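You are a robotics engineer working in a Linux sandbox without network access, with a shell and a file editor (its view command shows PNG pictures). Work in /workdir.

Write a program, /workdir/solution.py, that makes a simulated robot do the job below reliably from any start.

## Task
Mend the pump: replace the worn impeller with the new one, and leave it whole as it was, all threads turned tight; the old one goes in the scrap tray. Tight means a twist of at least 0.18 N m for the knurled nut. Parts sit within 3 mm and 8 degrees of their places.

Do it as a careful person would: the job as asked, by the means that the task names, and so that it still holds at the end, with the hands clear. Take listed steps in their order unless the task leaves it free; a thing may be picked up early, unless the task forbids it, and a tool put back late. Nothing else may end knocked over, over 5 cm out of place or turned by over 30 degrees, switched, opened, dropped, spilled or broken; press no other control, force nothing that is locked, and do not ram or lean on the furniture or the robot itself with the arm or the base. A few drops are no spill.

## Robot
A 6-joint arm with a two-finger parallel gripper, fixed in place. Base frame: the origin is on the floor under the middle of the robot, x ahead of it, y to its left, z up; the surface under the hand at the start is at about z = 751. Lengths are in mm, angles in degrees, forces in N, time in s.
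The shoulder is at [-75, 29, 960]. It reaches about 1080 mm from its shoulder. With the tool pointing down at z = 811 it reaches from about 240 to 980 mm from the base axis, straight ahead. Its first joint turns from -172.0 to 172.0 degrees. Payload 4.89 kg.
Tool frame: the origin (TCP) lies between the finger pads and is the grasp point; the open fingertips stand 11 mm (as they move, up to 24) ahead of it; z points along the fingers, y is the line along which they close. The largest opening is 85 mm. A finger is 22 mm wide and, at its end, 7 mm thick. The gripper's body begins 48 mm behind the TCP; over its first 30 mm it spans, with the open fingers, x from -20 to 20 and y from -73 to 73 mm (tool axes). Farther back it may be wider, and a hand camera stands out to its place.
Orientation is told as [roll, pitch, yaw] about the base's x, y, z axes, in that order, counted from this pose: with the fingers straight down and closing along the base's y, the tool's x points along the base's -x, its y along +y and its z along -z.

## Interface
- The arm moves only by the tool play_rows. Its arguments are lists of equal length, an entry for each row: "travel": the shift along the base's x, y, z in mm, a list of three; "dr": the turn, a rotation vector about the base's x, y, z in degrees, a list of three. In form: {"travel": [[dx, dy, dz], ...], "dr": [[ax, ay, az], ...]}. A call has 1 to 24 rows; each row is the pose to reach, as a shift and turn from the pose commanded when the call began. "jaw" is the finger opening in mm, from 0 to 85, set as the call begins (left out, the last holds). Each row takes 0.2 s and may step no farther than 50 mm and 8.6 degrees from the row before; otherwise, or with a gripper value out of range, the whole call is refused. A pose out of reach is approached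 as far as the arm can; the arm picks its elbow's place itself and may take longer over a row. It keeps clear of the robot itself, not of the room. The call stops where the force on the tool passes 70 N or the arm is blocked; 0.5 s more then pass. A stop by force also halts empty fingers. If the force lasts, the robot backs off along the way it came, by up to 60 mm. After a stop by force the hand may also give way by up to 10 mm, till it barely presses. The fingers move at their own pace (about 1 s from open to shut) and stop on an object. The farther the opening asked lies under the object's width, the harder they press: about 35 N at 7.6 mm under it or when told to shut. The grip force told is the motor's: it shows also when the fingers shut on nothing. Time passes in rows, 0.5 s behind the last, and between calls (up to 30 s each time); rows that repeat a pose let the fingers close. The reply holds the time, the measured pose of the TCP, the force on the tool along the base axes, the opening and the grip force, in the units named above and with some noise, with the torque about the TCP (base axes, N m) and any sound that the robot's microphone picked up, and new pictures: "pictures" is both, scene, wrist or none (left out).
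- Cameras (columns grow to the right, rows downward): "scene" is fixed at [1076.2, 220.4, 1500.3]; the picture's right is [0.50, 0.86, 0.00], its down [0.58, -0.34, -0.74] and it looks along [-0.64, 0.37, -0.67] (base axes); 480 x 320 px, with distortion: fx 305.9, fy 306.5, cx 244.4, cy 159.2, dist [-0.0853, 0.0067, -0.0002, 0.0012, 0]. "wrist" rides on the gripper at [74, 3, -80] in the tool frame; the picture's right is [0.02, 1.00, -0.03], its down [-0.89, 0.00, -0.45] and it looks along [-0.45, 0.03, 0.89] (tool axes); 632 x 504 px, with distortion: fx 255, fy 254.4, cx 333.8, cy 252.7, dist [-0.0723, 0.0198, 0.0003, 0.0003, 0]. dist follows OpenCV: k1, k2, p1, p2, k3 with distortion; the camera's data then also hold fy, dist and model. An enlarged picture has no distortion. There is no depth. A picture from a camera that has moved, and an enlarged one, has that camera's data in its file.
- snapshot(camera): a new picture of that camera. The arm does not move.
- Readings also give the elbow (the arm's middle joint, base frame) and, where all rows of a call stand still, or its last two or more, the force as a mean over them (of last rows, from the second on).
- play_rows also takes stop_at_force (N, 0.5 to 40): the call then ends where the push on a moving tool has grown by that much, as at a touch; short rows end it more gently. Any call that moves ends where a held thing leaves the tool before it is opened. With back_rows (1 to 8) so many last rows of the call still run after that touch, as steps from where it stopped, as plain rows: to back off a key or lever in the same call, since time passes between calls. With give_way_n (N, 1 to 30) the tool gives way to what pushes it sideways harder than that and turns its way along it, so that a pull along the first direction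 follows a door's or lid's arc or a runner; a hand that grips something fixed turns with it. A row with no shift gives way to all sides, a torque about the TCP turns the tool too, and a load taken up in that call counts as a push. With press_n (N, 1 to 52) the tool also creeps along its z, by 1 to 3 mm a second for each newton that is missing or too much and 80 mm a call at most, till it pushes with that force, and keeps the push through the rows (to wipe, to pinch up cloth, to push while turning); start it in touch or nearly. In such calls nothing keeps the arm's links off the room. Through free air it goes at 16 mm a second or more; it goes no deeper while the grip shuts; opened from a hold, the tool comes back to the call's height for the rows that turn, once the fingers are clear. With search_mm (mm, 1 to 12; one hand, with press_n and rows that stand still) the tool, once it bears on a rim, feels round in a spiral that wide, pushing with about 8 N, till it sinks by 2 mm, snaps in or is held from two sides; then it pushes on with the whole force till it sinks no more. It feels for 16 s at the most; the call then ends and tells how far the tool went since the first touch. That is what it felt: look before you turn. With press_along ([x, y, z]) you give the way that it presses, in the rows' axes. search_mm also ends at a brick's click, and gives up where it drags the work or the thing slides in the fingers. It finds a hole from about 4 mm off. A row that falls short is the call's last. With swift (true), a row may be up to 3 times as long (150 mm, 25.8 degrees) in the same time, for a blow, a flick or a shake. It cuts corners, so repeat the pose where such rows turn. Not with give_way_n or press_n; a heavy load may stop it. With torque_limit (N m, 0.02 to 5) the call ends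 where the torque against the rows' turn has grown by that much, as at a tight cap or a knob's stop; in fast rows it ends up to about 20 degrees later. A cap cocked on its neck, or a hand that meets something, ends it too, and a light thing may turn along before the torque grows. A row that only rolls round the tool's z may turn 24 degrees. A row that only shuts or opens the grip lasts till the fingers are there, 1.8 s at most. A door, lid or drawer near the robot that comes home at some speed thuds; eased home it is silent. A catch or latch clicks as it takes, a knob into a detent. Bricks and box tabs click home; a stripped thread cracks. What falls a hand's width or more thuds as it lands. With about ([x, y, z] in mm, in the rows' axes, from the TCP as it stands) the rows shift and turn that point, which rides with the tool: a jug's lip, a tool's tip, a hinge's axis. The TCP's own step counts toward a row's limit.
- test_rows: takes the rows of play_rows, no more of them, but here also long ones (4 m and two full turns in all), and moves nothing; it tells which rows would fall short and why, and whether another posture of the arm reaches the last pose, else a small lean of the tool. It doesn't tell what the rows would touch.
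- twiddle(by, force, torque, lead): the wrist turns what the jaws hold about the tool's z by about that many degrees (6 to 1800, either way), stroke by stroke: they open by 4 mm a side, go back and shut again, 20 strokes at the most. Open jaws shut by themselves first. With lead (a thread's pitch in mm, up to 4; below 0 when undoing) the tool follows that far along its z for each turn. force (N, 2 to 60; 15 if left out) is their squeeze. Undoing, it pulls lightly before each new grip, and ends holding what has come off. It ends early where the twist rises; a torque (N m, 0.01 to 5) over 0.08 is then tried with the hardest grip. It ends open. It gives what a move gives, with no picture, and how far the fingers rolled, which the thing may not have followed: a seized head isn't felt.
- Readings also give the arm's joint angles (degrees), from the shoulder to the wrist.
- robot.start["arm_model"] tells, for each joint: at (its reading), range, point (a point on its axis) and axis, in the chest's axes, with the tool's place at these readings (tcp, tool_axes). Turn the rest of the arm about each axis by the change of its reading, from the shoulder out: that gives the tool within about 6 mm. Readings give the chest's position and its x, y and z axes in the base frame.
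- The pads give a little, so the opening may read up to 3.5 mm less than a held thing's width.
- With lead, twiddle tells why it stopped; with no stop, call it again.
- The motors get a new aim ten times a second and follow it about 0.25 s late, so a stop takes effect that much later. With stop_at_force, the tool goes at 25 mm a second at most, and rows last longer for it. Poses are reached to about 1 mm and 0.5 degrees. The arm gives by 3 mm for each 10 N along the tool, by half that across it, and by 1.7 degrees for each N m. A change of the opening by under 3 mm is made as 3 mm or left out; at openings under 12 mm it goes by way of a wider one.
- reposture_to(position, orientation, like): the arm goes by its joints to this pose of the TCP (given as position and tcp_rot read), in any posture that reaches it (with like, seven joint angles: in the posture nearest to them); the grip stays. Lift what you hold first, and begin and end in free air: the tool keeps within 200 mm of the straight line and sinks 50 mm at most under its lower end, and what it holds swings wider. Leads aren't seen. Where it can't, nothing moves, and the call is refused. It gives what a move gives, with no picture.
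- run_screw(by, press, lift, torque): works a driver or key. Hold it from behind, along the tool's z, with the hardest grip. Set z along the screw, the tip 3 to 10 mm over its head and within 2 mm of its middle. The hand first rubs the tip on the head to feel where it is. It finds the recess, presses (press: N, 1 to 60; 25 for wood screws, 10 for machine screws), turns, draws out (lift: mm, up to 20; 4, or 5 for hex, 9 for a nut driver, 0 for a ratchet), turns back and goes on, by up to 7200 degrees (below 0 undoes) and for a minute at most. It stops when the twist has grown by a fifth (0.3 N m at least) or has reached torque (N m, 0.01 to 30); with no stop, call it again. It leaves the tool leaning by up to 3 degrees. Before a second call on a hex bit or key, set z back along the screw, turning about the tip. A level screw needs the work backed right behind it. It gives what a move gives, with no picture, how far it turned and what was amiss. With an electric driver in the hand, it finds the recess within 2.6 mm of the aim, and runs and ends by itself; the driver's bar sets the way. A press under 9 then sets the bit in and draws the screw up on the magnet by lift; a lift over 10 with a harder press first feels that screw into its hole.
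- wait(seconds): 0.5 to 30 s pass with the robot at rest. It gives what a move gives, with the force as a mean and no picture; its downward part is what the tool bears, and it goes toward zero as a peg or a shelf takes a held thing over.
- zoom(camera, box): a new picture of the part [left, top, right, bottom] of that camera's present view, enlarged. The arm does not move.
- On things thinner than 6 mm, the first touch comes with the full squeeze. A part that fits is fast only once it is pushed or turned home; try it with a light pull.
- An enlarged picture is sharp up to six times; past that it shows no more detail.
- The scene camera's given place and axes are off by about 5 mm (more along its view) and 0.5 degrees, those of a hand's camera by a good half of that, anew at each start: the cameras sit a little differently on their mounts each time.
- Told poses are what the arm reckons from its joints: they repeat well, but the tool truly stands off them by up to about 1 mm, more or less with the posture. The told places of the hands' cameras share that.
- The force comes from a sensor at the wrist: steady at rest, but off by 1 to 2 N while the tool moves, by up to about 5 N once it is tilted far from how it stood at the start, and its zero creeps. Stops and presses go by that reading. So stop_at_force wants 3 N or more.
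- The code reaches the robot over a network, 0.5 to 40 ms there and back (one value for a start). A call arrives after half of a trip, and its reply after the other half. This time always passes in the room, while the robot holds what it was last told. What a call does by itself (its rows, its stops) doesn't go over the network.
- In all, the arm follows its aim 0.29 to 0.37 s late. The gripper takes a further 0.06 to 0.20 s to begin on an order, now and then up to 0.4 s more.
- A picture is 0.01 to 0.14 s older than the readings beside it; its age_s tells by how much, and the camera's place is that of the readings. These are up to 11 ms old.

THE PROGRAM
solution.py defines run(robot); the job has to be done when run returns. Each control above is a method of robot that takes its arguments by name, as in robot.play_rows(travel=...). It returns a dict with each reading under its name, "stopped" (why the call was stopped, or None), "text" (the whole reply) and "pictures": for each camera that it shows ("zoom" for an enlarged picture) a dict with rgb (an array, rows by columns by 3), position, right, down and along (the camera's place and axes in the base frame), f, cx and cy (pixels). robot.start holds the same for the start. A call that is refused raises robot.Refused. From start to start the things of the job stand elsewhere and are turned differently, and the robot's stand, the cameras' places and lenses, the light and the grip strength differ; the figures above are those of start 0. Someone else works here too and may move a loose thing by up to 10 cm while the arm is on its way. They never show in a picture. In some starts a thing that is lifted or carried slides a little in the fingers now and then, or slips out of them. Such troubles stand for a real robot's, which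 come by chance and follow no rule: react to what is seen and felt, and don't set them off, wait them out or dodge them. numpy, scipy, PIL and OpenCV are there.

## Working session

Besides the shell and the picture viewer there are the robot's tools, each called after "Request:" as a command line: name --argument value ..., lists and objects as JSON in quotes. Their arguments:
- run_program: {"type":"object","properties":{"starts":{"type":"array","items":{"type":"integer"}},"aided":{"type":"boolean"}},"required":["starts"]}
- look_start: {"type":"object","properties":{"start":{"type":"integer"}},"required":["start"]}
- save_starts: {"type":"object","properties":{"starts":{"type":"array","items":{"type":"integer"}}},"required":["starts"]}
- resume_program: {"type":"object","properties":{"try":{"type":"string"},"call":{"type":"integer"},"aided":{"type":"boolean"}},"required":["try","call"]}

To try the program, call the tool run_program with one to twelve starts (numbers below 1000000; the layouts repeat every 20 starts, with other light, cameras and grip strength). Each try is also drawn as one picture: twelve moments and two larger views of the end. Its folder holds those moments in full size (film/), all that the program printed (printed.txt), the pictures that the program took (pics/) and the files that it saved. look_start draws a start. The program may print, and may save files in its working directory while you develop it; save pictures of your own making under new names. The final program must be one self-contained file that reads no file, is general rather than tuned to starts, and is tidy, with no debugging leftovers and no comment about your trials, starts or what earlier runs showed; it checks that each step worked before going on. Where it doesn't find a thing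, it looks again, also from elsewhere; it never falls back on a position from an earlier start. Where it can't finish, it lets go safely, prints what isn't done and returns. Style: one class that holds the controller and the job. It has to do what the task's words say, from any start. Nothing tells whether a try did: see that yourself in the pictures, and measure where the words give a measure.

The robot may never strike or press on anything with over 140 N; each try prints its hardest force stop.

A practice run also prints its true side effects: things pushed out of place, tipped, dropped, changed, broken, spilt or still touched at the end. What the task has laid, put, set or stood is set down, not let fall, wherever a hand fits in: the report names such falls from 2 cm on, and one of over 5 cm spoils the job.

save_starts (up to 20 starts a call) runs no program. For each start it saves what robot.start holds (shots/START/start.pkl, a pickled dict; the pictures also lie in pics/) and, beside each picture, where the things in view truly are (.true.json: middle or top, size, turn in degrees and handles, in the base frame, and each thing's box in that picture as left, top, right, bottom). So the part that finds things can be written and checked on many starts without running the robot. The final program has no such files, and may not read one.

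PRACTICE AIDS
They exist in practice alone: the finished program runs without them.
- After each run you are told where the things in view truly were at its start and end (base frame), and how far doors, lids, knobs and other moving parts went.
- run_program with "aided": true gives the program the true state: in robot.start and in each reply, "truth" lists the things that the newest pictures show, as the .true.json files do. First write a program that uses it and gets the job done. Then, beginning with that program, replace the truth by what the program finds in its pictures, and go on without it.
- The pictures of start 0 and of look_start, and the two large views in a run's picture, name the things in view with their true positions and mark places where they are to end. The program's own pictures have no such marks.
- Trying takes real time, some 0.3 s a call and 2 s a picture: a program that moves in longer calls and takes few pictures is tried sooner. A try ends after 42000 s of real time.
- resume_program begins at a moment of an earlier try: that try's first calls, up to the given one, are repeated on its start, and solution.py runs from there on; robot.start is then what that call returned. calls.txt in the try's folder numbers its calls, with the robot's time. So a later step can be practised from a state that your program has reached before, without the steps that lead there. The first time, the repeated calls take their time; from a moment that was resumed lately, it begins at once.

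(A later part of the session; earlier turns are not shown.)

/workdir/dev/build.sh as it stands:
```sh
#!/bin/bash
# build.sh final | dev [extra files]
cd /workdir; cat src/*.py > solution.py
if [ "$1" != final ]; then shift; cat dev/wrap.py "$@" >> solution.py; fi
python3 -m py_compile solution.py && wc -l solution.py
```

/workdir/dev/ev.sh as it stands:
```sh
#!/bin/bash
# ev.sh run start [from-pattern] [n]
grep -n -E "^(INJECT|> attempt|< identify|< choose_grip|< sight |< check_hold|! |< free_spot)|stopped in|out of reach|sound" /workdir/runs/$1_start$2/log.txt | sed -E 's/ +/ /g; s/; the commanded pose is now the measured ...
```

View /workdir/pics/m.png

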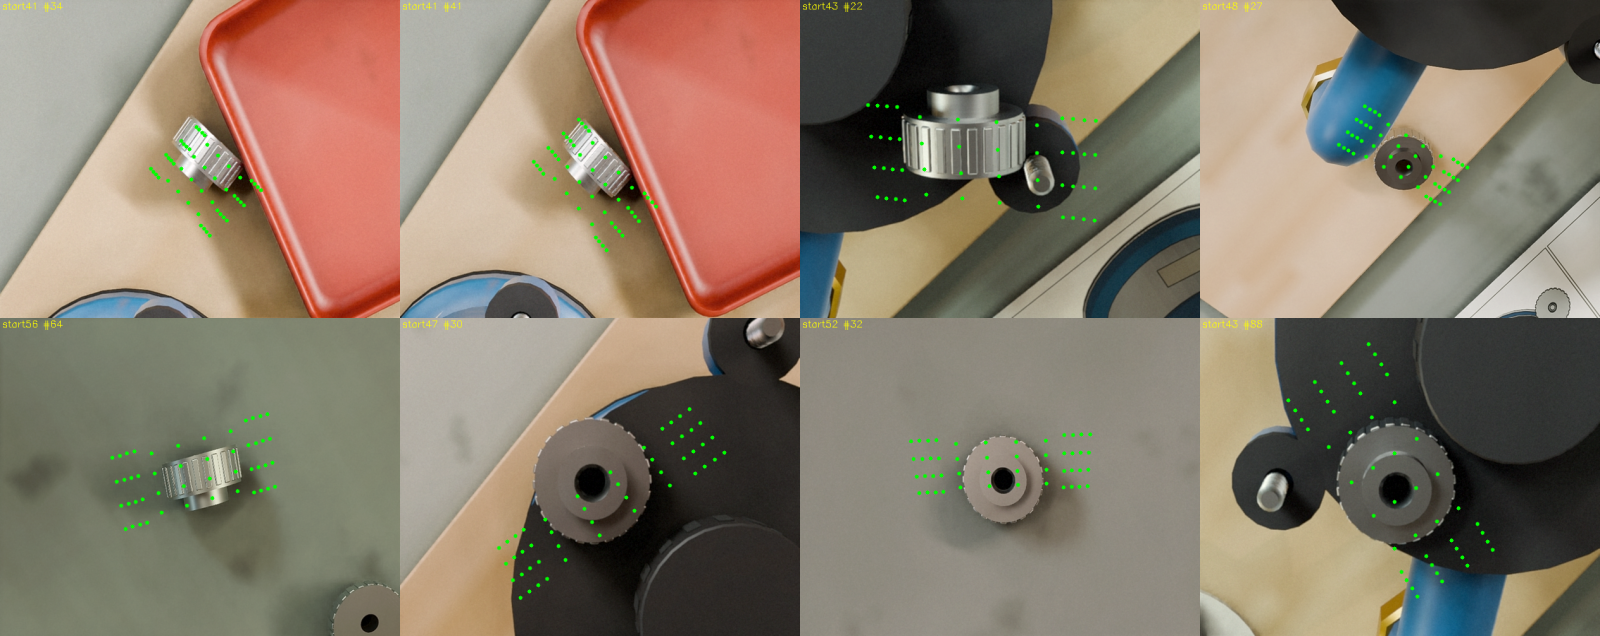

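```bash
cd /workdir && dev/build.sh dev dev/inject.py
```

```text
1732 solution.py
```

Request:
run_program --starts '[49,41,43,52,55,47,56,57]' --aided true

```text
start 49: the program ran to its end; ended at 1836 s after 1149 calls; force stops 0; side effects: none; picture: runs/018_start49/film.png
truly, at the start (base frame, mm): new impeller middle [52.0, -861.0, 771.0], turned -4.0 degrees; intake cover middle [217.0, -728.0, 889.0], turned -128.0 degrees; knurled nut middle [259.0, -761.0, 889.0], turned 170.0 degrees; knurled nut middle [217.0, -657.0, 887.0], turned -128.0 degrees; knurled nut middle [148.0, -746.0, 887.0], turned -128.0 degrees; scrap top [325.0, -567.0, 759.0], turned -33.0 degrees
truly, at the end (base frame, mm): intake cover middle [214.0, -729.0, 888.0], turned -129.0 degrees; knurled nut middle [256.0, -763.0, 887.0], turned -136.0 degrees; knurled nut middle [216.0, -659.0, 887.0], turned -45.0 degrees; knurled nut middle [146.0, -746.0, 887.0], turned 38.0 degrees; worn impeller middle [328.0, -567.0, 775.0], turned -120.0 degrees; scrap top [324.0, -568.0, 759.0], turned -33.0 degrees; spare sump pump middle [199.0, -744.0, 825.0], turned -129.0 degrees; pump work board middle [227.0, -721.0, 751.0], turned -129.0 degrees; scrap tray middle [324.0, -568.0, 766.0], turned -33.0 degrees; sump pump leaflet middle [427.0, -851.0, 879.0], turned -120.0 degrees
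DROP ('second nut', 'take') 1
take off nut 2: the second nut slipped out of the fingers
DROP ('worn impeller', 'put') 12
put the worn impeller in the tray: the worn impeller slipped out of the fingers
DROP ('new impeller', 'fit') 16
fit the new impeller: the new impeller slipped out of the fingers
put the cover back: the cover is no longer where it was seen
DROP ('first nut', 'screw') 14
screw on nut 1: the first nut slipped out of the fingers
DROP ('third nut', 'screw') 1
screw on nut 3: the third nut slipped out of the fingers
screw on nut 3: the arm does not get there
screw on nut 3: the arm does not get there
screw on nut 3: the third nut was not reached, for the hand met something
screw on nut 3: the arm does not get there
screw on nut 3: the arm does not get there
The pump is mended.

start 41: the program ran to its end; ended at 3201 s after 1984 calls; force stops 0; side effects: none; picture: runs/018_start41/film.png
truly, at the start (base frame, mm): new impeller middle [744.0, 427.0, 777.0], turned -81.0 degrees; intake cover middle [532.0, 511.0, 893.0], turned -14.0 degrees; knurled nut middle [546.0, 563.0, 893.0], turned 119.0 degrees; knurled nut middle [469.0, 484.0, 893.0], turned -166.0 degrees; knurled nut middle [576.0, 457.0, 891.0], turned -14.0 degrees; scrap top [366.0, 520.0, 765.0], turned -27.0 degrees
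truly, at the end (base frame, mm): intake cover middle [534.0, 512.0, 893.0], turned -14.0 degrees; knurled nut middle [546.0, 564.0, 891.0], turned -164.0 degrees; knurled nut middle [487.0, 446.0, 774.0], turned 59.0 degrees; knurled nut middle [622.0, 241.0, 761.0], turned -8.0 degrees; worn impeller middle [369.0, 522.0, 781.0], turned -30.0 degrees; scrap top [366.0, 520.0, 765.0], turned -27.0 degrees
truly, parts that move: shaker start button slides from 0 (shut) to 4 (open) mm: -0 at the start, -0 to -0 on the way, -0 at the end; shaker cradle slides from -8 (shut) to 8 (open) mm: -0 at the start, -0 to -0 on the way, -0 at the end
DROP ('second nut', 'take') 1
take off nut 2: the second nut slipped out of the fingers
DROP ('worn impeller', 'put') 34
put the worn impeller in the tray: the worn impeller slipped out of the fingers
DROP ('new impeller', 'fit') 1
fit the new impeller: the new impeller slipped out of the fingers
DROP ('second nut', 'screw') 1
screw on nut 2: the second nut slipped out of the fingers
screw on nut 2: the second nut is not between the fingers
screw on nut 2: the second nut was not reached, for the hand met something
screw on nut 2: the second nut was not reached, for the hand met something
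n rows],
       ~~~~~~~~~^^^^^^^^^^^^^^^^^^^^^^^^^^^^^^^^^^^^^^^^^^^^^^
                 [rotation_vector(row[:3, :3] @ origin[:3, :3].T) for row in rows], **options):
                 ^^^^^^^^^^^^^^^^^^^^^^^^^^^^^^^^^^^^^^^^^^^^^^^^^^^^^^^^^^^^^^^^^^^^^^^^^^^^^
  File "solution.py", line 760, in play
    self.reading = self.robot.play_rows(travel=np.asarray(shifts, float).tolist(),
                   ~~~~~~~~~~~~~~~~~~~~^^^^^^^^^^^^^^^^^^^^^^^^^^^^^^^^^^^^^^^^^^^
                                        dr=np.asarray(turns, float).tolist(), **options)
                                        ^^^^^^^^^^^^^^^^^^^^^^^^^^^^^^^^^^^^^^^^^^^^^^^^
  File "solution.py", line 1730, in play_rows
    return real(**kw)
  File "solution.py", line 1652, in call
    if rep.get('t', 0) > 3200: raise TimeoutError('dev cap')
                               ^^^^^^^^^^^^^^^^^^^^^^^^^^^^^
TimeoutError: dev cap

start 43: the program ran to its end; ended at 1608 s after 1016 calls; force stops 0; side effects: none; picture: runs/018_start43/film.png
truly, at the start (base frame, mm): new impeller middle [688.0, 646.0, 781.0], turned 90.0 degrees; intake cover middle [501.0, 636.0, 905.0], turned 16.0 degrees; knurled nut middle [485.0, 691.0, 905.0], turned 119.0 degrees; knurled nut middle [457.0, 576.0, 905.0], turned 127.0 degrees; knurled nut middle [570.0, 610.0, 905.0], turned 151.0 degrees; scrap top [346.0, 625.0, 769.0], turned 3.0 degrees
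truly, at the end (base frame, mm): intake cover middle [504.0, 637.0, 905.0], turned 16.0 degrees; knurled nut middle [488.0, 692.0, 904.0], turned -39.0 degrees; knurled nut middle [460.0, 577.0, 904.0], turned -141.0 degrees; knurled nut middle [573.0, 610.0, 904.0], turned -149.0 degrees; worn impeller middle [349.0, 628.0, 785.0], turned 15.0 degrees; scrap top [347.0, 626.0, 769.0], turned 3.0 degrees; spare sump pump middle [526.0, 641.0, 838.0], turned 16.0 degrees; pump work board middle [523.0, 636.0, 761.0], turned 6.0 degrees; sump pump leaflet middle [487.0, 856.0, 889.0], turned 3.0 degrees; scrap tray middle [347.0, 626.0, 776.0], turned 3.0 degrees
DROP ('first nut', 'take') 53
take off nut 1: the first nut slipped out of the fingers
DROP ('second nut', 'take') 1
take off nut 2: the second nut slipped out of the fingers
DROP ('third nut', 'take') 8
take off nut 3: the third nut slipped out of the fingers
DROP ('new impeller', 'fit') 7
fit the new impeller: the new impeller slipped out of the fingers
DROP ('cover', 'put the cover') 1
put the cover back: the cover slipped out of the fingers
screw on nut 1: the first nut is no longer where it was seen
screw on nut 1: the first nut is not between the fingers
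screw on nut 1: the first nut slipped out of the fingers
screw on nut 2: the second nut is no longer where it was seen
The pump is mended.

start 52: the program ran to its end; ended at 1387 s after 946 calls; force stops 0; side effects: sp nut3 was dropped, not set down; sp cover was dropped, not set down; sp nut2 was dropped, not set down; picture: runs/018_start52/film.png
truly, at the start (base frame, mm): new impeller middle [730.0, 565.0, 779.0], turned -3.0 degrees; intake cover middle [486.0, 630.0, 891.0], turned 17.0 degrees; knurled nut middle [471.0, 680.0, 890.0], turned 17.0 degrees; knurled nut middle [446.0, 576.0, 890.0], turned 17.0 degrees; knurled nut middle [548.0, 607.0, 891.0], turned -10.0 degrees; scrap top [344.0, 591.0, 769.0], turned -63.0 degrees
truly, at the end (base frame, mm): new impeller middle [488.0, 621.0, 874.0], turned 17.0 degrees; intake cover middle [565.0, 415.0, 771.0], turned 34.0 degrees; knurled nut middle [372.0, 449.0, 765.0], turned 7.0 degrees; knurled nut middle [637.0, 442.0, 765.0], turned 96.0 degrees; knurled nut middle [629.0, 361.0, 765.0], turned 115.0 degrees; worn impeller middle [347.0, 594.0, 783.0], turned 30.0 degrees; scrap top [344.0, 591.0, 769.0], turned -63.0 degrees; spare sump pump middle [505.0, 634.0, 831.0], turned 17.0 degrees; pump work board middle [508.0, 623.0, 761.0], turned 5.0 degrees; scrap tray middle [344.0, 591.0, 776.0], turned -63.0 degrees
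DROP ('second nut', 'take') 20
take off nut 2: the second nut slipped out of the fingers
DROP ('third nut', 'take') 59
take off nut 3: the third nut slipped out of the fingers
DROP ('cover', 'take') 14
take off the cover: the cover slipped out of the fingers
DROP ('worn impeller', 'put') 12
put the worn impeller in the tray: the worn impeller slipped out of the fingers
put the cover back: the cover is not between the fingers
put the cover back: the cover is not between the fingers
put the cover back: the cover is not between the fingers
put the cover back: the cover is not between the fingers
put the cover back: the cover is not between the fingers
put the cover back: the cover is not between the fingers
put the cover back: the cover is not between the fingers
put the cover back: the cover is not between the fingers
put the cover back: the cover is not between the fingers
put the cover back: the cover is not between the fingers
put the cover back: the cover is not between the fingers
put the cover back: the cover is not between the fingers
Not done: put the cover back; screw on nut 1; screw on nut 2; screw on nut 3; tighten nut 1; tighten nut 2; tighten nut 3

start 55: the program ran to its end; ended at 2704 s after 1798 calls; force stops 0; side effects: none; picture: runs/018_start55/film.png
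truly, at the start (base frame, mm): new impeller middle [799.0, 457.0, 780.0], turned 82.0 degrees; intake cover middle [594.0, 505.0, 901.0], turned 6.0 degrees; knurled nut middle [588.0, 560.0, 901.0], turned -85.0 degrees; knurled nut middle [541.0, 456.0, 899.0], turned 6.0 degrees; knurled nut middle [655.0, 467.0, 899.0], turned 6.0 degrees; scrap top [441.0, 529.0, 769.0], turned -113.0 degrees; spare sump pump middle [616.0, 505.0, 836.0], turned 6.0 degrees; scrap tray middle [441.0, 529.0, 776.0], turned -113.0 degrees
truly, at the end (base frame, mm): new impeller middle [596.0, 496.0, 882.0], turned 6.0 degrees; intake cover middle [541.0, 254.0, 771.0], turned 8.0 degrees; knurled nut middle [452.0, 370.0, 764.0], turned 6.0 degrees; knurled nut middle [479.0, 291.0, 764.0], turned -7.0 degrees; knurled nut middle [369.0, 380.0, 764.0], turned 73.0 degrees; worn impeller middle [444.0, 533.0, 784.0], turned -15.0 degrees; scrap top [441.0, 529.0, 769.0], turned -113.0 degrees; spare sump pump middle [617.0, 506.0, 836.0], turned 6.0 degrees; pump work board middle [607.0, 519.0, 760.0], turned -6.0 degrees; scrap tray middle [441.0, 529.0, 776.0], turned -113.0 degrees
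DROP ('third nut', 'take') 14
take off nut 3: the third nut slipped out of the fingers
DROP ('new impeller', 'fit') 47
fit the new impeller: the new impeller slipped out of the fingers
DROP ('cover', 'put the cover') 20
put the cover back: the cover slipped out of the fingers
put the cover back: the cover is not between the fingers
put the cover back: the cover is not between the fingers
put the cover back: the cover is not between the fingers
put the cover back: the cover is not between the fingers
put the cover back: the cover is not between the fingers
put the cover back: the cover is not between the fingers
put the cover back: the cover is not between the fingers
put the cover back: the cover is not between the fingers
put the cover back: the cover is not between the fingers
put the cover back: the cover is not between the fingers
put the cover back: the cover is not between the fingers
Not done: put the cover back; screw on nut 1; screw on nut 2; screw on nut 3; tighten nut 1; tighten nut 2; tighten nut 3

start 47: the program ran to its end; ended at 840 s after 537 calls; force stops 0; side effects: sp nut3 on the floor; picture: runs/018_start47/film.png
truly, at the start (base frame, mm): new impeller middle [643.0, 658.0, 778.0], turned -105.0 degrees; intake cover middle [405.0, 660.0, 902.0], turned 10.0 degrees; knurled nut middle [395.0, 716.0, 902.0], turned 140.0 degrees; knurled nut middle [355.0, 605.0, 901.0], turned 10.0 degrees; knurled nut middle [471.0, 626.0, 901.0], turned -75.0 degrees; scrap top [229.0, 634.0, 766.0], turned 93.0 degrees
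truly, at the end (base frame, mm): new impeller middle [643.0, 658.0, 778.0], turned -105.0 degrees; intake cover middle [404.0, 659.0, 902.0], turned 11.0 degrees; knurled nut middle [291.0, 497.0, 762.0], turned -143.0 degrees; knurled nut middle [575.0, 493.0, 762.0], turned 7.0 degrees; scrap top [229.0, 634.0, 766.0], turned 93.0 degrees; sump pump leaflet middle [397.0, 877.0, 886.0], turned 0.0 degrees; spare sump pump middle [427.0, 661.0, 835.0], turned 11.0 degrees; pump work board middle [411.0, 662.0, 757.0], turned 4.0 degrees; scrap tray middle [229.0, 634.0, 773.0], turned 93.0 degrees
DROP ('third nut', 'take') 1
take off nut 3: the third nut slipped out of the fingers
take off nut 3: the third nut lies so that the fingers cannot get at it
take off nut 3: the third nut lies so that the fingers cannot get at it
take off nut 3: the third nut lies so that the fingers cannot get at it
take off nut 3: the third nut lies so that the fingers cannot get at it
take off nut 3: the third nut lies so that the fingers cannot get at it
take off nut 3: the third nut lies so that the fingers cannot get at it
take off nut 3: the third nut lies so that the fingers cannot get at it
take off nut 3: the third nut lies so that the fingers cannot get at it
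take off nut 3: the third nut lies so that the fingers cannot get at it
take off nut 3: the third nut lies so that the fingers cannot get at it
take off nut 3: the third nut lies so that the fingers cannot get at it
Not done: take off nut 3; take off the cover; put the worn impeller in the tray; fit the new impeller; put the cover back; screw on nut 1; screw on nut 2; screw on nut 3; tighten nut 1; tighten nut 2; tighten nut 3

start 56: the program ran to its end; ended at 1440 s after 908 calls; force stops 0; side effects: none; picture: runs/018_start56/film.png
truly, at the start (base frame, mm): new impeller middle [596.0, -397.0, 768.0], turned -92.0 degrees; intake cover middle [614.0, -160.0, 884.0], turned -77.0 degrees; knurled nut middle [666.0, -148.0, 883.0], turned -77.0 degrees; knurled nut middle [561.0, -115.0, 884.0], turned 30.0 degrees; knurled nut middle [586.0, -223.0, 883.0], turned 51.0 degrees; scrap top [604.0, -7.0, 757.0], turned -167.0 degrees
truly, at the end (base frame, mm): intake cover middle [616.0, -158.0, 884.0], turned -76.0 degrees; knurled nut middle [668.0, -146.0, 883.0], turned -65.0 degrees; knurled nut middle [562.0, -116.0, 883.0], turned 78.0 degrees; knurled nut middle [588.0, -222.0, 883.0], turned 116.0 degrees; worn impeller middle [608.0, -4.0, 772.0], turned -105.0 degrees; scrap top [604.0, -6.0, 757.0], turned -167.0 degrees; spare sump pump middle [619.0, -180.0, 822.0], turned -76.0 degrees; pump work board middle [632.0, -176.0, 748.0], turned -84.0 degrees; scrap tray middle [604.0, -6.0, 765.0], turned -167.0 degrees; sump pump leaflet middle [866.0, -159.0, 876.0], turned -88.0 degrees
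DROP ('first nut', 'take') 1
take off nut 1: the first nut slipped out of the fingers
DROP ('third nut', 'take') 3
take off nut 3: the third nut slipped out of the fingers
take off nut 3: the third nut is not between the fingers
take off nut 3: the third nut slipped out of the fingers
DROP ('worn impeller', 'put') 29
put the worn impeller in the tray: the worn impeller slipped out of the fingers
DROP ('new impeller', 'fit') 1
fit the new impeller: the new impeller slipped out of the fingers
DROP ('third nut', 'screw') 1
screw on nut 3: the third nut slipped out of the fingers
The pump is mended.

start 57: the program ran to its end; ended at 1482 s after 934 calls; force stops 0; side effects: none; picture: runs/018_start57/film.png
truly, at the start (base frame, mm): new impeller middle [889.0, 500.0, 777.0], turned -21.0 degrees; intake cover middle [649.0, 545.0, 887.0], turned -18.0 degrees; knurled nut middle [665.0, 593.0, 886.0], turned 128.0 degrees; knurled nut middle [587.0, 523.0, 886.0], turned -18.0 degrees; knurled nut middle [686.0, 491.0, 887.0], turned 158.0 degrees; scrap top [476.0, 536.0, 767.0], turned 6.0 degrees
truly, at the end (base frame, mm): intake cover middle [650.0, 546.0, 887.0], turned -20.0 degrees; knurled nut middle [667.0, 594.0, 886.0], turned 9.0 degrees; knurled nut middle [587.0, 526.0, 886.0], turned 98.0 degrees; knurled nut middle [685.0, 491.0, 886.0], turned 136.0 degrees; worn impeller middle [478.0, 540.0, 781.0], turned 0.0 degrees; scrap top [476.0, 537.0, 767.0], turned 6.0 degrees; spare sump pump middle [667.0, 537.0, 828.0], turned -20.0 degrees; pump work board middle [636.0, 524.0, 758.0], turned -6.0 degrees; scrap tray middle [476.0, 537.0, 773.0], turned 6.0 degrees; sump pump leaflet middle [582.0, 759.0, 887.0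], turned -1.0 degrees
DROP ('second nut', 'take') 6
take off nut 2: the second nut slipped out of the fingers
DROP ('worn impeller', 'put') 39
put the worn impeller in the tray: the worn impeller slipped out of the fingers
DROP ('cover', 'put the cover') 1
put the cover back: the cover slipped out of the fingers
DROP ('second nut', 'screw') 28
screw on nut 2: the second nut slipped out of the fingers
DROP ('third nut', 'screw') 1
screw on nut 3: the third nut slipped out of the fingers
The pump is mended.
```

```bash
cd /workdir; for s in 52 55; do n=$(grep -n "cover is not between" runs/018_start$s/log.txt | head -1 | cut -d: -f1); sed -n "$((n-12)),$((n))p" runs/018_start$s/log.txt | sed -E 's/ +/ /g' | cut -c1-250; grep "^< survey" runs/018_start$s/log.txt; echo; done
```

```text
< choose_grip (30, 0, 0, 0)
 c616 t 960.4 1 [0. 0. 0.] [0. 0. 0.] {'jaw': 58.86686344689767} -> [513.5, 644.9, 966.5] [0.2, 0.0, 45.1] j 0.0 F [-0.1, -0.2, 0.6] Tz 0.01 gap 59.2 0.1 
 c617 t 963.5 12 [ 46. -221.7 -119.9] [ -0.2 -0.1 -41.6] -> [559.5, 423.2, 845.9] [0.0, 0.1, 3.6] j 24.8 F [0.4, 0.3, 0.7] Tz 0.03 gap 59.2 0.1 
> sight cover 8
 c618 t 964.4 1 [0. 0. 0.] [0. 0. 0.] -> [559.5, 423.3, 846.4] [0.0, 0.1, 3.6] j 24.8 F [0.4, 0.4, 0.8] Tz 0.03 gap 59.2 0.1 
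 c619 zoom pic 117 [100, 131, 500, 450]
 fit pic 117 n 216 [558.87 423.09 780.9 ] yaw -26.4 tilt 0.1 share 0.62 0.0s
< sight cover [558.87 423.09 780.9 ] yaw -26.4 tilt 0.1 ERR [-11.6 16.24 24.39] yaw 59.6 tilt 180
 c620 t 965.5 2 [ -0.6 -0.2 -10.7] [ 0. -0.1 -0. ] -> [558.4, 422.8, 835.6] [0.0, 0.1, 3.6] j 24.8 F [0.0, 0.1, 0.9] Tz 0.02 gap 59.2 0.0 
 c621 t 967.4 6 [ 0.5 0.3 -24.7] [ 0. -0.1 -0. ] {'stop_at_force': 5} -> [559.4, 423.2, 811.0] [0.0, 0.0, 3.1] j 25.3 F [-0.4, 0.1, 0.8] Tz 0.03 gap 59.2 0.1 
 c622 t 969.0 1 [0. 0. 0.] [0. 0. 0.] {'jaw': 0} -> [559.4, 423.2, 811.0] [0.0, 0.0, 3.1] j 25.4 F [-0.5, 0.2, 0.8] Tz 0.03 gap 0.0 22.1 
 c623 t 970.9 1 [0. 0. 0.] [0. 0. 0.] {'jaw': 58.86686344689767} -> [559.4, 423.2, 811.0] [0.0, 0.0, 3.1] j 25.4 F [-0.6, 0.3, 0.8] Tz 0.03 gap 59.2 0.0 
! grasp the cover is not between the fingers
< survey mount [-3.    1.79  3.28  0.22 -0.39  0.02] scale 1.0206 pump [488.41 620.52 877.07] yaw 16.6 tilt 0.0 table 756.4

< choose_grip (90, 0, 0, 0)
 c653 t 1007.2 1 [0. 0. 0.] [0. 0. 0.] {'jaw': 62.33605188276091} -> [627.0, 513.9, 975.8] [0.2, 0.3, 32.1] j -0.1 F [0.4, -0.2, 0.0] Tz 0.03 gap 62.3 0.0 
 c654 t 1010.5 13 [ -87.2 -248.5 -128.9] [ 0. -0.4 5.3] -> [539.8, 265.3, 846.8] [-0.1, -0.3, 37.4] j -22.6 F [1.6, 0.1, 0.6] Tz 0.01 gap 62.3 0.0 
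> sight cover 8
 c655 t 1011.4 1 [0. 0. 0.] [0. 0. 0.] -> [539.8, 265.2, 846.5] [-0.1, -0.3, 37.4] j -22.6 F [1.4, 0.0, 0.1] Tz 0.02 gap 62.3 0.1 
 c656 zoom pic 149 [130, 146, 524, 460]
 fit pic 149 n 216 [539.68 264.54 781.52] yaw -52.6 tilt 0.2 share 0.48 0.0s
< sight cover [539.68 264.54 781.52] yaw -52.6 tilt 0.2 ERR [-2.76 21.05 26.19] yaw 59.4 tilt 180
 c657 t 1012.4 1 [-0.1 -0.7 -8.4] [-0.1 0.3 0. ] -> [539.8, 264.5, 838.6] [0.2, 0.1, 37.4] j -22.7 F [0.5, 0.2, -0.5] Tz 0.02 gap 62.3 0.1 
 c658 t 1014.6 7 [ -0.1 0. -27. ] [-0.1 -0.2 0. ] {'stop_at_force': 5} -> [539.5, 264.4, 811.6] [0.2, 0.1, 37.4] j -22.7 F [0.5, 0.4, 0.4] Tz 0.02 gap 62.3 0.1 
 c659 t 1016.3 1 [0. 0. 0.] [0. 0. 0.] {'jaw': 0} -> [539.4, 264.4, 811.5] [0.2, 0.1, 37.4] j -22.7 F [0.6, 0.7, 0.5] Tz 0.01 gap 0.0 31.0 
 c660 t 1018.2 1 [0. 0. 0.] [0. 0. 0.] {'jaw': 62.33605188276091} -> [539.4, 264.4, 811.5] [0.2, 0.1, 37.4] j -22.7 F [0.4, 0.4, 0.4] Tz 0.02 gap 61.9 0.0 
! grasp the cover is not between the fingers
< survey mount [ 3.34 -1.34 -4.29 -0.34  0.16  0.04] scale 1.1032 pump [595.61 494.58 884.43] yaw 5.7 tilt 0.0 table 754.7
```

```bash
cd /workdir && dev/ev.sh 018 47 INJECT 6 200; dev/ev.sh 018 41 "INJECT ('second nut', 'screw" 26 220 | grep -v "! \(pick_up\|retrieve\)"; echo; dev/ev.sh 018 49 "INJECT ('third nut', 'screw" 40 330 | grep -v "! \(pick_up\|retrieve\)"
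```

```text
316:INJECT ('third nut', 'take') 1
317:! set_down the third nut slipped out of the fingers
349:< identify third nut None 
391:< identify third nut [398.4 841.77 786.56] yaw 92.4 tilt 31.8 ERR [107.27 349.57 32.3 ] yaw 0.0 tilt 0
395:! choose_grip the third nut lies so that the fingers cannot get at it
396:! grasp the third nut lies so that the fingers cannot get at it
989:INJECT ('second nut', 'screw') 1
990:! put_on_stud the second nut slipped out of the fingers
1032:< identify second nut [473. 437.81 772.39] yaw -142.4 tilt 90.1 ERR [ 0.52 0.33 -1.63] yaw 0.0 tilt 90
1036:< choose_grip (240, 80, 0, 0)
1045:< sight second nut [472.2 438.22 773.58] yaw -159.3 tilt 90.4 ERR [-0.27 0.74 -0.47] yaw -0.0 tilt 90
1050:! grasp the second nut is not between the fingers
1099:< identify second nut None 
1121:< identify second nut None 
1148:< identify second nut None 
1185:< identify second nut None 
1207:< identify second nut None 
1239:< identify second nut None 
1276:< identify second nut None 
1298:< identify second nut None 
1325:< identify second nut None 
1377:< identify second nut None 
1399:< identify second nut None 
1421:< identify second nut None 
1448:< identify second nut None 
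1470:< identify second nut None 
1492:< identify second nut None 
1525:< identify second nut [156.53 787.94 762.96] yaw 29.2 tilt 98.7 ERR [-397.88 224.48 -129.33] yaw -0.0 tilt 0
1529:< choose_grip (180, 64, 0, 0)
1532: c880 t 1439.3 22 [ 0.3 0.5 -98.3] [-0.2 0.1 -0.1] {'stop_at_force': 5} -> [116.9, 786.4, 863.6] [6.4, -34.6, -6.2] j 88.4 F [0.5, 1.1, 0.5] gap 43.7 0.0 stopped in row 22: the force on the tool changed by as much a

1400:INJECT ('third nut', 'screw') 1
1401:! put_on_stud the third nut slipped out of the fingers
1438:< identify third nut [ 122.69 -679.27 763.75] yaw 178.9 tilt 177.4 
1442:< choose_grip (210, -136, 0, 0)
1444: c837 t 1310.5 16 [ -24.3 91.9 -123.9] [ 25.3 -48.9 -108.2] -> [98.8, -687.5, 990.3] [12.0, 34.5, -171.9] j 63.4 F [0.1, 0.1, 2.2] gap 43.2 0.1 out of reach, approached as far as the arm can: row 12 (row 12: the arm would meet the robot's body; short by 6.0 mm and 5.0 degrees)
1445:! grasp the arm does not get there
1484:< identify third nut [ 122.84 -679.24 763.67] yaw 178.2 tilt 178.7 
1488:< choose_grip (30, 144, 0, 0)
1490: c859 t 1352.1 10 [ -18.7 88.9 -123. ] [-34.9 -17.7 61.9] -> [100.4, -679.1, 975.4] [4.3, -31.0, -44.4] j -62.6 F [0.5, 0.3, 1.9] gap 43.2 0.1 out of reach, approached as far as the arm can: row 9 (row 9: the arm would meet the robot's body; short by 11.0 mm and 5.0 degrees)
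1491:! grasp the arm does not get there
1530:< identify third nut [ 122.59 -679.14 764.18] yaw -80.2 tilt 177.5 
1534:< choose_grip (270, -136, 0, 0)
1543:< sight third nut [ 122.62 -678.04 764.27] yaw -80.7 tilt 178.3 
1546: c888 t 1406.7 5 [ 12.5 1.8 -13.3] [ 0.2 0.1 -0.2] {'stop_at_force': 5} -> [110.0, -680.4, 776.7] [2.5, 43.4, -168.9] j 51.6 F [-1.5, 0.4, 2.8] gap 43.2 0.1 stopped in row 5: the force on the tool changed by as much as was asked; the commanded pose now lies on the row's line, as far along as the tool got
1548:! grasp the third nut was not reached, for the hand met something
1587:< identify third nut [ 122.78 -678.8 764.14] yaw 83.0 tilt 176.5 
1591:< choose_grip (120, -136, 0, 0)
1593: c911 t 1454.7 16 [ -21.2 96.5 -124.4] [ 20.7 -52.2 -112.5] -> [101.5, -688.8, 995.2] [15.3, 31.8, -169.2] j 63.0 F [-0.1, 0.3, 1.0] gap 43.2 0.0 out of reach, approached as far as the arm can: row 11 (row 11: the arm would meet the robot's body; short by 3.0 mm and 2.0 degrees)
1594:! grasp the arm does not get there
1633:< identify third nut [ 122.83 -678.81 764.17] yaw 129.0 tilt 176.7 
1637:< choose_grip (195, -136, 0, 0)
1640: c934 t 1501.4 22 [ 0.3 -0. -96.3] [ 0.1 -0.2 0. ] {'stop_at_force': 5} -> [107.7, -645.7, 945.2] [0.0, 47.2, 114.0] j 147.7 F [1.5, 1.3, 1.4] gap 43.2 0.0 out of reach, approached as far as the arm can: row 3 (row 3: the arm would meet the robot's body; short by 4.0 mm and 0.0 degrees)
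1641:! grasp the arm does not get there
1680:< identify third nut [ 122.77 -679.17 764. ] yaw 179.4 tilt 178.7 
1684:< choose_grip (0, 144, 0, 0)
1693:< sight third nut [ 122.76 -678.41 763.89] yaw -179.1 tilt 178.5 
1702:< free_spot [ 61.66 -599.23 747.68]
1707: c971 t 1574.5 10 [ 0. -0.1 -19.9] [-0.2 0.2 0.1] {'stop_at_force': 5} -> [56.6, -618.2, 768.5] [0.2, 56.2, -105.0] j 0.9 F [-2.9, -0.2, 4.4] gap 25.5 30.0 stopped in row 8: the force on the tool changed by as much as was asked; the commanded pose now lies on the row's line, as far along as the tool got
1738:< identify third nut [ 59.42 -608.56 759.35] yaw -106.8 tilt 92.6 ERR [-0.36 -1.21 -0.05] yaw 0.0 tilt 90
1742:< choose_grip (180, 56, 0, 0)
```

```bash
cd /workdir && ls . dev src runs | head -150 && wc -l src/* && cat src/00_head.py src/10_geometry.py src/20_models.py
```

```text
.:
__pycache__
dev
pics
runs
shots
solution.py
src
start0

dev:
base.py
build.sh
cal.pkl
coarse.py
drop1.py
ed.py
ev.sh
fake.py
geo1.py
geo2.py
geo3.py
inject.py
lib.py
mkset.py
mont.py
pix.py
poses011.pkl
probe.py
reach.py
replay.py
set013.pkl
set014.pkl
set017.pkl
src_v1
src_v2
t1.py
t10.py
t2.py
t3.py
t4.py
t5.py
t6.py
t7.py
t8.py
t9.py
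turns.py
wrap.py

runs:
002_start0
003_start0
004_start0
005_start0
006_start0
007_start0
008_start0
009_start0
009_start11
009_start12
009_start17
009_start3
009_start7
009_start8
009_start9
010_start0
010_start17
010_start3
010_start8
011_start1
011_start10
011_start13
011_start14
011_start15
011_start16
011_start18
011_start19
011_start2
011_start4
011_start5
011_start6
012_start20
012_start21
012_start22
012_start24
012_start25
012_start26
012_start27
012_start29
012_start30
012_start33
012_start34
012_start36
013_start29
014_start41
014_start43
014_start46
014_start48
014_start49
014_start51
014_start52
014_start55
015_start49
016_start49
017_start41
017_start43
017_start44
017_start47
017_start48
017_start49
017_start51
017_start52
017_start53
017_start55
017_start56
017_start57
018_start41
018_start43
018_start47
018_start49
018_start52
018_start55
018_start56
018_start57

src:
00_head.py
10_geometry.py
20_models.py
30_vision.py
40_job.py
   15 src/00_head.py
   96 src/10_geometry.py
  212 src/20_models.py
  338 src/30_vision.py
  975 src/40_job.py
 1636 total
"""Replaces a sump pump's worn impeller.

The three knurled nuts and the cover are taken off and laid on the table, the worn impeller goes
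into the scrap tray, the new one is pressed onto the square shaft, and cover and nuts go back on.
Every part is found, and measured again in the fingers, by fitting a model of its edges to the
wrist camera's pictures. Lengths are in mm, angles in degrees, forces in N and twists in N m.
"""
from itertools import product
from types import SimpleNamespace

import cv2
import numpy as np
from scipy.optimize import least_squares
from scipy.spatial.transform import Rotation

# ---------------------------------------------------------------- poses (4 x 4, mm and degrees)

UP = np.array([0.0, 0.0, 1.0])
FINGERS_DOWN = np.diag([-1.0, 1.0, -1.0])


def frame(rotation=np.eye(3), position=(0, 0, 0)):
    pose = np.eye(4)
    pose[:3, :3], pose[:3, 3] = rotation, position
    return pose


def rotation(vector):
    return Rotation.from_rotvec(vector, degrees=True).as_matrix()


def rotation_vector(matrix):
    return Rotation.from_matrix(matrix).as_rotvec(degrees=True)


def upright(position, yaw=0.0):
    return frame(rotation(yaw * UP), position)


def pointing_down(position, yaw, lean=0.0):
    """A pose of the tool; a positive lean, about the line along which it closes, raises the camera."""
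    return frame(rotation(yaw * UP) @ FINGERS_DOWN @ rotation((0, lean, 0)), position)


def shifted(pose, shift):
    return frame(pose[:3, :3], pose[:3, 3] + shift)


def backed(tool, distance):
    return shifted(tool, -distance * tool[:3, 2])


def nudged(pose, step):
    """The pose shifted by step[:3] and turned about its own origin by step[3:6]."""
    return frame(rotation(step[3:6]) @ pose[:3, :3], pose[:3, 3] + step[:3])


def glide(start, goal, step):
    """Poses on the straight way to a goal, at most step mm and 8 degrees apart."""
    change = np.append(goal[:3, 3] - start[:3, 3], rotation_vector(goal[:3, :3] @ start[:3, :3].T))
    count = int(np.ceil(max(np.linalg.norm(change[:3]) / step, np.linalg.norm(change[3:]) / 8, 1)))
    return [nudged(start, change * (row + 1) / count) for row in range(count)]


def apply(pose, points):
    return np.asarray(points) @ pose[:3, :3].T + pose[:3, 3]


def unit(vectors):
    return vectors / np.maximum(np.linalg.norm(vectors, axis=-1, keepdims=True), 1e-9)


def heading(yaw):
    yaw = np.radians(yaw)
    return np.stack([np.cos(yaw), np.sin(yaw), np.zeros_like(yaw)], -1)


def bearing(vector):
    return float(np.degrees(np.arctan2(vector[1], vector[0])))


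def wrapped(angle, period=360.0):
    return (angle + period / 2) % period - period / 2


def tilt_of(pose):
    return float(np.degrees(np.arccos(np.clip(pose[2, 2], -1, 1))))


def levelled(pose, within):
    """The pose stood exactly upright, if it is nearly so."""
    return upright(pose[:3, 3], bearing(pose[:3, 0])) if tilt_of(pose) < within else pose


def level_distance(a, b):
    return np.linalg.norm(np.asarray(a)[..., :2] - np.asarray(b)[..., :2], axis=-1)


def all_attitudes(spacing, steepest):
    """Attitudes whose z axes tilt every way, about spacing degrees apart, with y level."""
    return [rotation(azimuth * UP) @ rotation((0, tilt, 0)) for tilt in range(0, steepest + 1, spacing)
            for azimuth in np.linspace(0, 360, int(360 / spacing * np.sin(np.radians(tilt))) + 1, endpoint=False)]


def disc_grid(centre, radius, step, rises=(0,)):
    """Points of level grids, at some heights over the centre, that lie within the radius of it."""
    ticks = np.arange(-(radius // step), radius // step + 1) * step
    points = np.stack(np.meshgrid(ticks, ticks, rises), -1).reshape(-1, 3)
    return centre + points[np.hypot(points[:, 0], points[:, 1]) <= radius]


# ---------------------------------------------------------------- shapes
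# The pump and its parts share one scale, which is measured; these are their sizes at scale 1.
# A part's origin is the middle of its underside, the pump's the middle of its housing's rim.

STUDS = 60 * heading(np.array([90.0, 210.0, 330.0]))
STUD_TOP = 20.2
HOUSING_RADIUS = 51.1
HOUSING_HEIGHT = 109.4
OUTLET_BEARING = 20.0
PLATE = 5.0
KNOB_RADIUS, KNOB_TOP = 21.0, 28.4
NUT_RADIUS, NUT_COLLAR, NUT_TOP = 12.8, 4.6, 16.15
THREAD_PITCH, THREAD_LENGTH = 1.0, 7.0
DISC_RADIUS, VANE_TOP, HUB_RADIUS, HUB_TOP = 38.25, 10.55, 10.3, 28.6
SHAFT_FOOT, SHAFT_LENGTH = -17.0, 21.0
ROUGH_TABLE_HEIGHT, BOARD_THICKNESS, TRAY_FLOOR, TRAY_RIM = 751.0, 9.0, 4.0, 22.0


def fingertip(gap):
    """How far the fingertips stand ahead of the TCP at this opening."""
    return np.sqrt(56.8 ** 2 - (gap / 2 - 5.4) ** 2) - 32.7


def hand_boxes(gap):
    """Opposite corners of boxes round the fingers, their links and the body, in the tool's frame."""
    half, tip = gap / 2, fingertip(gap)
    boxes = np.array([((-12, half - 0.3, tip - 40), (12, half + 8, tip)),
                      ((-8, half + 5, tip - 45), (8, half + 16, tip - 8)),
                      ((-20, half + 2, -70), (20, max(half + 32, 62), tip - 42)),
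                      ((-40, 0, -150), (40, 45, -58))])
    return np.concatenate([boxes, boxes * (1, -1, 1)])


def hand_points(gap):
    """Points all over the hand, its camera and the space that its fingertips shut on, in the tool's frame."""
    tip = fingertip(gap)
    boxes = [*hand_boxes(gap), ((40, -22, -120), (100, 22, -62)), ((-72, -22, -130), (-40, 22, -62)),
             ((-10, -0.35 * gap, tip - 20), (10, 0.35 * gap, tip))]
    shares = np.array(list(product(np.linspace(0, 1, 4), repeat=3)))
    return np.concatenate([low + shares * np.subtract(high, low) for low, high in boxes])


def circle(radius, z, count, centre=(0, 0)):
    angles = (np.arange(count) + 0.5) * 360 / count
    return radius * heading(angles) + (centre[0], centre[1], z), heading(angles + 90)


def line(start, end, count):
    start, end = np.asarray(start, float), np.asarray(end, float)
    shares = (np.arange(count)[:, None] + 0.5) / count
    return start + shares * (end - start), np.tile(unit(end - start), (count, 1))


def make_model(curves, solids=(), scale=1.0, flanked=False):
    """Edge points with their tangents, and the cylinders (x, y, radius, bottom, top) that may hide them."""
    points, tangents = (np.concatenate(column) for column in zip(*curves))
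    return SimpleNamespace(points=points * scale, tangents=tangents, solids=np.array(solids) * scale, flanked=flanked)


def seen_from(model, eye):
    """The model with the outlines that its cylinders' flanks show to an eye."""
    if not model.flanked:
        return model
    curves = [(model.points, model.tangents)]
    for (x, y, radius, bottom, top), side in product(model.solids, (1, -1)):
        angle = np.degrees(np.arccos(radius / max(level_distance(eye, (x, y)), radius)))
        foot = (x, y, 0) + radius * heading(bearing(eye - (x, y, 0)) + side * angle)
        count = int((top - bottom) * np.hypot(*unit(eye)[:2]) * 10 / model.solids[0, 2])
        curves.append(line(foot + bottom * UP, foot + top * UP, count))
    return make_model(curves, model.solids)


def lathe_model(solids, holes, scale, details=()):
    """A part as seen from any side: cylinders (radius, bottom, top) and the mouths (radius, z) of its holes."""
    rims = [(radius, z) for radius, *ends in solids for z in ends] + holes
    curves = [circle(radius, z, int(10 + 26 * radius / solids[0][0])) for radius, z in rims]
    return make_model([*curves, *details], [(0, 0, *solid) for solid in solids], scale, flanked=True)


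def nut_outline(scale):
    ridges = [line(foot, foot + 8.6 * UP, 2) for foot in circle(NUT_RADIUS, 6.5, 30)[0]]
    solids = [(NUT_RADIUS, NUT_COLLAR, NUT_TOP), (7.6, 0, NUT_COLLAR)]
    return lathe_model(solids, [(4.0, 0), (3.05, NUT_TOP)], scale, ridges)


def impeller_outline(scale):
    return lathe_model([(DISC_RADIUS, 0, 2.6), (HUB_RADIUS, 2.6, HUB_TOP - 0.7)], [(4.6, 0), (4.6, HUB_TOP)], scale)


def cover_outline(scale):
    return lathe_model([(HOUSING_RADIUS, 0, PLATE), (KNOB_RADIUS, PLATE, KNOB_TOP)], [], scale)


def nut_model(scale):
    curves = [circle(NUT_RADIUS, NUT_TOP, 44), circle(3.05, NUT_TOP, 20), circle(NUT_RADIUS, NUT_COLLAR, 36)]
    return make_model(curves, [(0, 0, NUT_RADIUS, NUT_COLLAR, NUT_TOP)], scale)


def bore_edges():
    corners = 4.13 * np.sqrt(2) * heading(45.0 + 90 * np.arange(5)) + HUB_TOP * UP
    return [line(a, b, 7) for a, b in zip(corners, corners[1:])]


def impeller_model(scale):
    def vane(shares, yaw):
        return (10.5 + 26.5 * shares[:, None]) * heading(yaw - 0.7 + 31.8 * shares) + VANE_TOP * UP

    curves = [circle(DISC_RADIUS, 2.6, 56), circle(HUB_RADIUS, HUB_TOP - 0.7, 20), *bore_edges()]
    shares = np.linspace(0.1, 0.92, 6)
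    for yaw in range(0, 360, 45):
        points = vane(shares, yaw)
        along = unit(vane(shares + 0.01, yaw) - points)
        curves += [(points + side * np.cross(along, UP), along) for side in (1.05, -1.05)]
    return make_model(curves, [(0, 0, HUB_RADIUS, 0, HUB_TOP - 0.7), (0, 0, DISC_RADIUS, 0, 2.6)], scale)


def cover_shape():
    curves = [circle(HOUSING_RADIUS, PLATE, 90), circle(KNOB_RADIUS, KNOB_TOP, 24)]
    solids = [(0, 0, HOUSING_RADIUS, 0, PLATE), (0, 0, KNOB_RADIUS, 0, KNOB_TOP)]
    return curves, solids + [(x, y, 10.8, 0, PLATE) for x, y, _ in STUDS]


def cover_model(scale):
    curves, solids = cover_shape()
    for stud in STUDS:
        curves += [circle(10.8, PLATE, 24, stud), circle(3.64, PLATE, 10, stud)]
    return make_model(curves, solids, scale)


def closed_pump_model(scale, lifts):
    """The pump with its cover on; lifts tells how far each nut is off its seat (None: no nut)."""
    curves, solids = cover_shape()
    for stud, lift in zip(STUDS, lifts):
        if lift is None:
            curves += [circle(10.8, PLATE, 30, stud), circle(1.9, STUD_TOP, 8, stud)]
            solids.append((stud[0], stud[1], 3, 0, STUD_TOP))
        else:
            top = PLATE + lift + NUT_TOP
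            curves += [circle(NUT_RADIUS, top, 36, stud), circle(3.05, top, 16, stud)]
            solids.append((stud[0], stud[1], NUT_RADIUS, 0, top))
    return make_model(curves, solids, scale)


def open_pump_model(scale):
    curves = [circle(radius, 0, 44) for radius in (HOUSING_RADIUS, 47.85, 44.4, 42.6)]
    for stud in STUDS:
        curves += [circle(9.85, 0, 30, stud), circle(1.9, STUD_TOP, 8, stud)]
    return make_model(curves, [(x, y, 3, -1, STUD_TOP) for x, y, _ in STUDS], scale)


def stud_model(scale, towards_eye):
    """The outline of one stud above the cover, as seen from a direction."""
    side = 2.85 * unit(np.cross(towards_eye, UP))
    flanks = [line(s + (PLATE + 1) * UP, s + (STUD_TOP - 1.5) * UP, 12) for s in (side, -side)]
    return make_model([circle(1.9, STUD_TOP, 16), circle(2.85, STUD_TOP - 1.0, 16), *flanks], (), scale)


def make_part(name, kind, scale):
    """A part: its models, where it is pinched (width, height, depth in the fingers) and its state."""
    model, outline, period, grip_yaws, steepest = {
        "nut": (nut_model, nut_outline, 0, range(0, 360, 15), 180),
        "cover": (cover_model, cover_outline, 120, range(30, 360, 60), 45),
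        "impeller": (impeller_model, impeller_outline, 90, range(0, 360, 45), 180)}[kind]
    radius, top, width, pinch, depth = scale * np.array({
        "nut": (NUT_RADIUS, NUT_TOP, 2 * NUT_RADIUS, 10.4, 7.9),
        "cover": (71.0, KNOB_TOP, 2 * KNOB_RADIUS, 18.0, 10.0),
        "impeller": (DISC_RADIUS, HUB_TOP, 2 * HUB_RADIUS, 20.4, 8.4)}[kind])
    return SimpleNamespace(name=name, kind=kind, model=model(scale), outline=outline(scale), period=period,
                           grip_yaws=grip_yaws, steepest=steepest, radius=radius, top=top, width=width,
                           pinch=pinch, depth=depth, pose=None, on_pump=True, astray=False, lift=0.0,
                           failed_grips=[])


def lost(part, trouble):
    """Notes that a part, unless it is fast on the pump, has to be searched for. Returns the error."""
    part.astray = not part.on_pump
    return RuntimeError(f"the {part.name} {trouble}")


def middle_of(part, pose):
    return apply(pose, part.top / 2 * UP)


def turned_like(part, pose):
    """Of the poses in which a part looks the same, the one that is turned most as the part last was."""
    if part.pose is None or not part.period:
        return pose
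    turn = bearing(part.pose[:3, 0]) - bearing(pose[:3, 0])
    return pose @ upright((0, 0, 0), turn - wrapped(turn, part.period))


def heights_of(part, pose):
    """The heights of the part's lowest and highest points at a pose."""
    heights = apply(pose, np.vstack([part.model.points, part.outline.points]))[:, 2]
    return heights.min(), heights.max()


def above(level, tool, gap):
    """The tool's pose, raised as far as is needed to keep its fingertips above a level."""
    tips = list(product((-11, 11), (-gap / 2 - 15, gap / 2 + 15), [fingertip(gap)]))
    return shifted(tool, max(level - apply(tool, tips)[:, 2].min(), 0) * UP)


def grip_on(part, pose, yaw, lean=0.0, roll=0.0, aside=0.0):
    """The tool's pose when it pinches a part; yaw, lean and roll count in the part's frame."""
    turned = frame(rotation(yaw * UP) @ rotation((roll, 0, 0)), part.pinch * UP) @ pointing_down((0, 0, 0), 0, lean)
    grip = turned @ frame(position=(aside, 0, part.depth - fingertip(part.width)))
    if part.kind != "nut":
        grip = above(part.pinch - part.depth, grip, part.width)
    return above(heights_of(part, pose)[0] + 2, pose @ grip, part.width)
```

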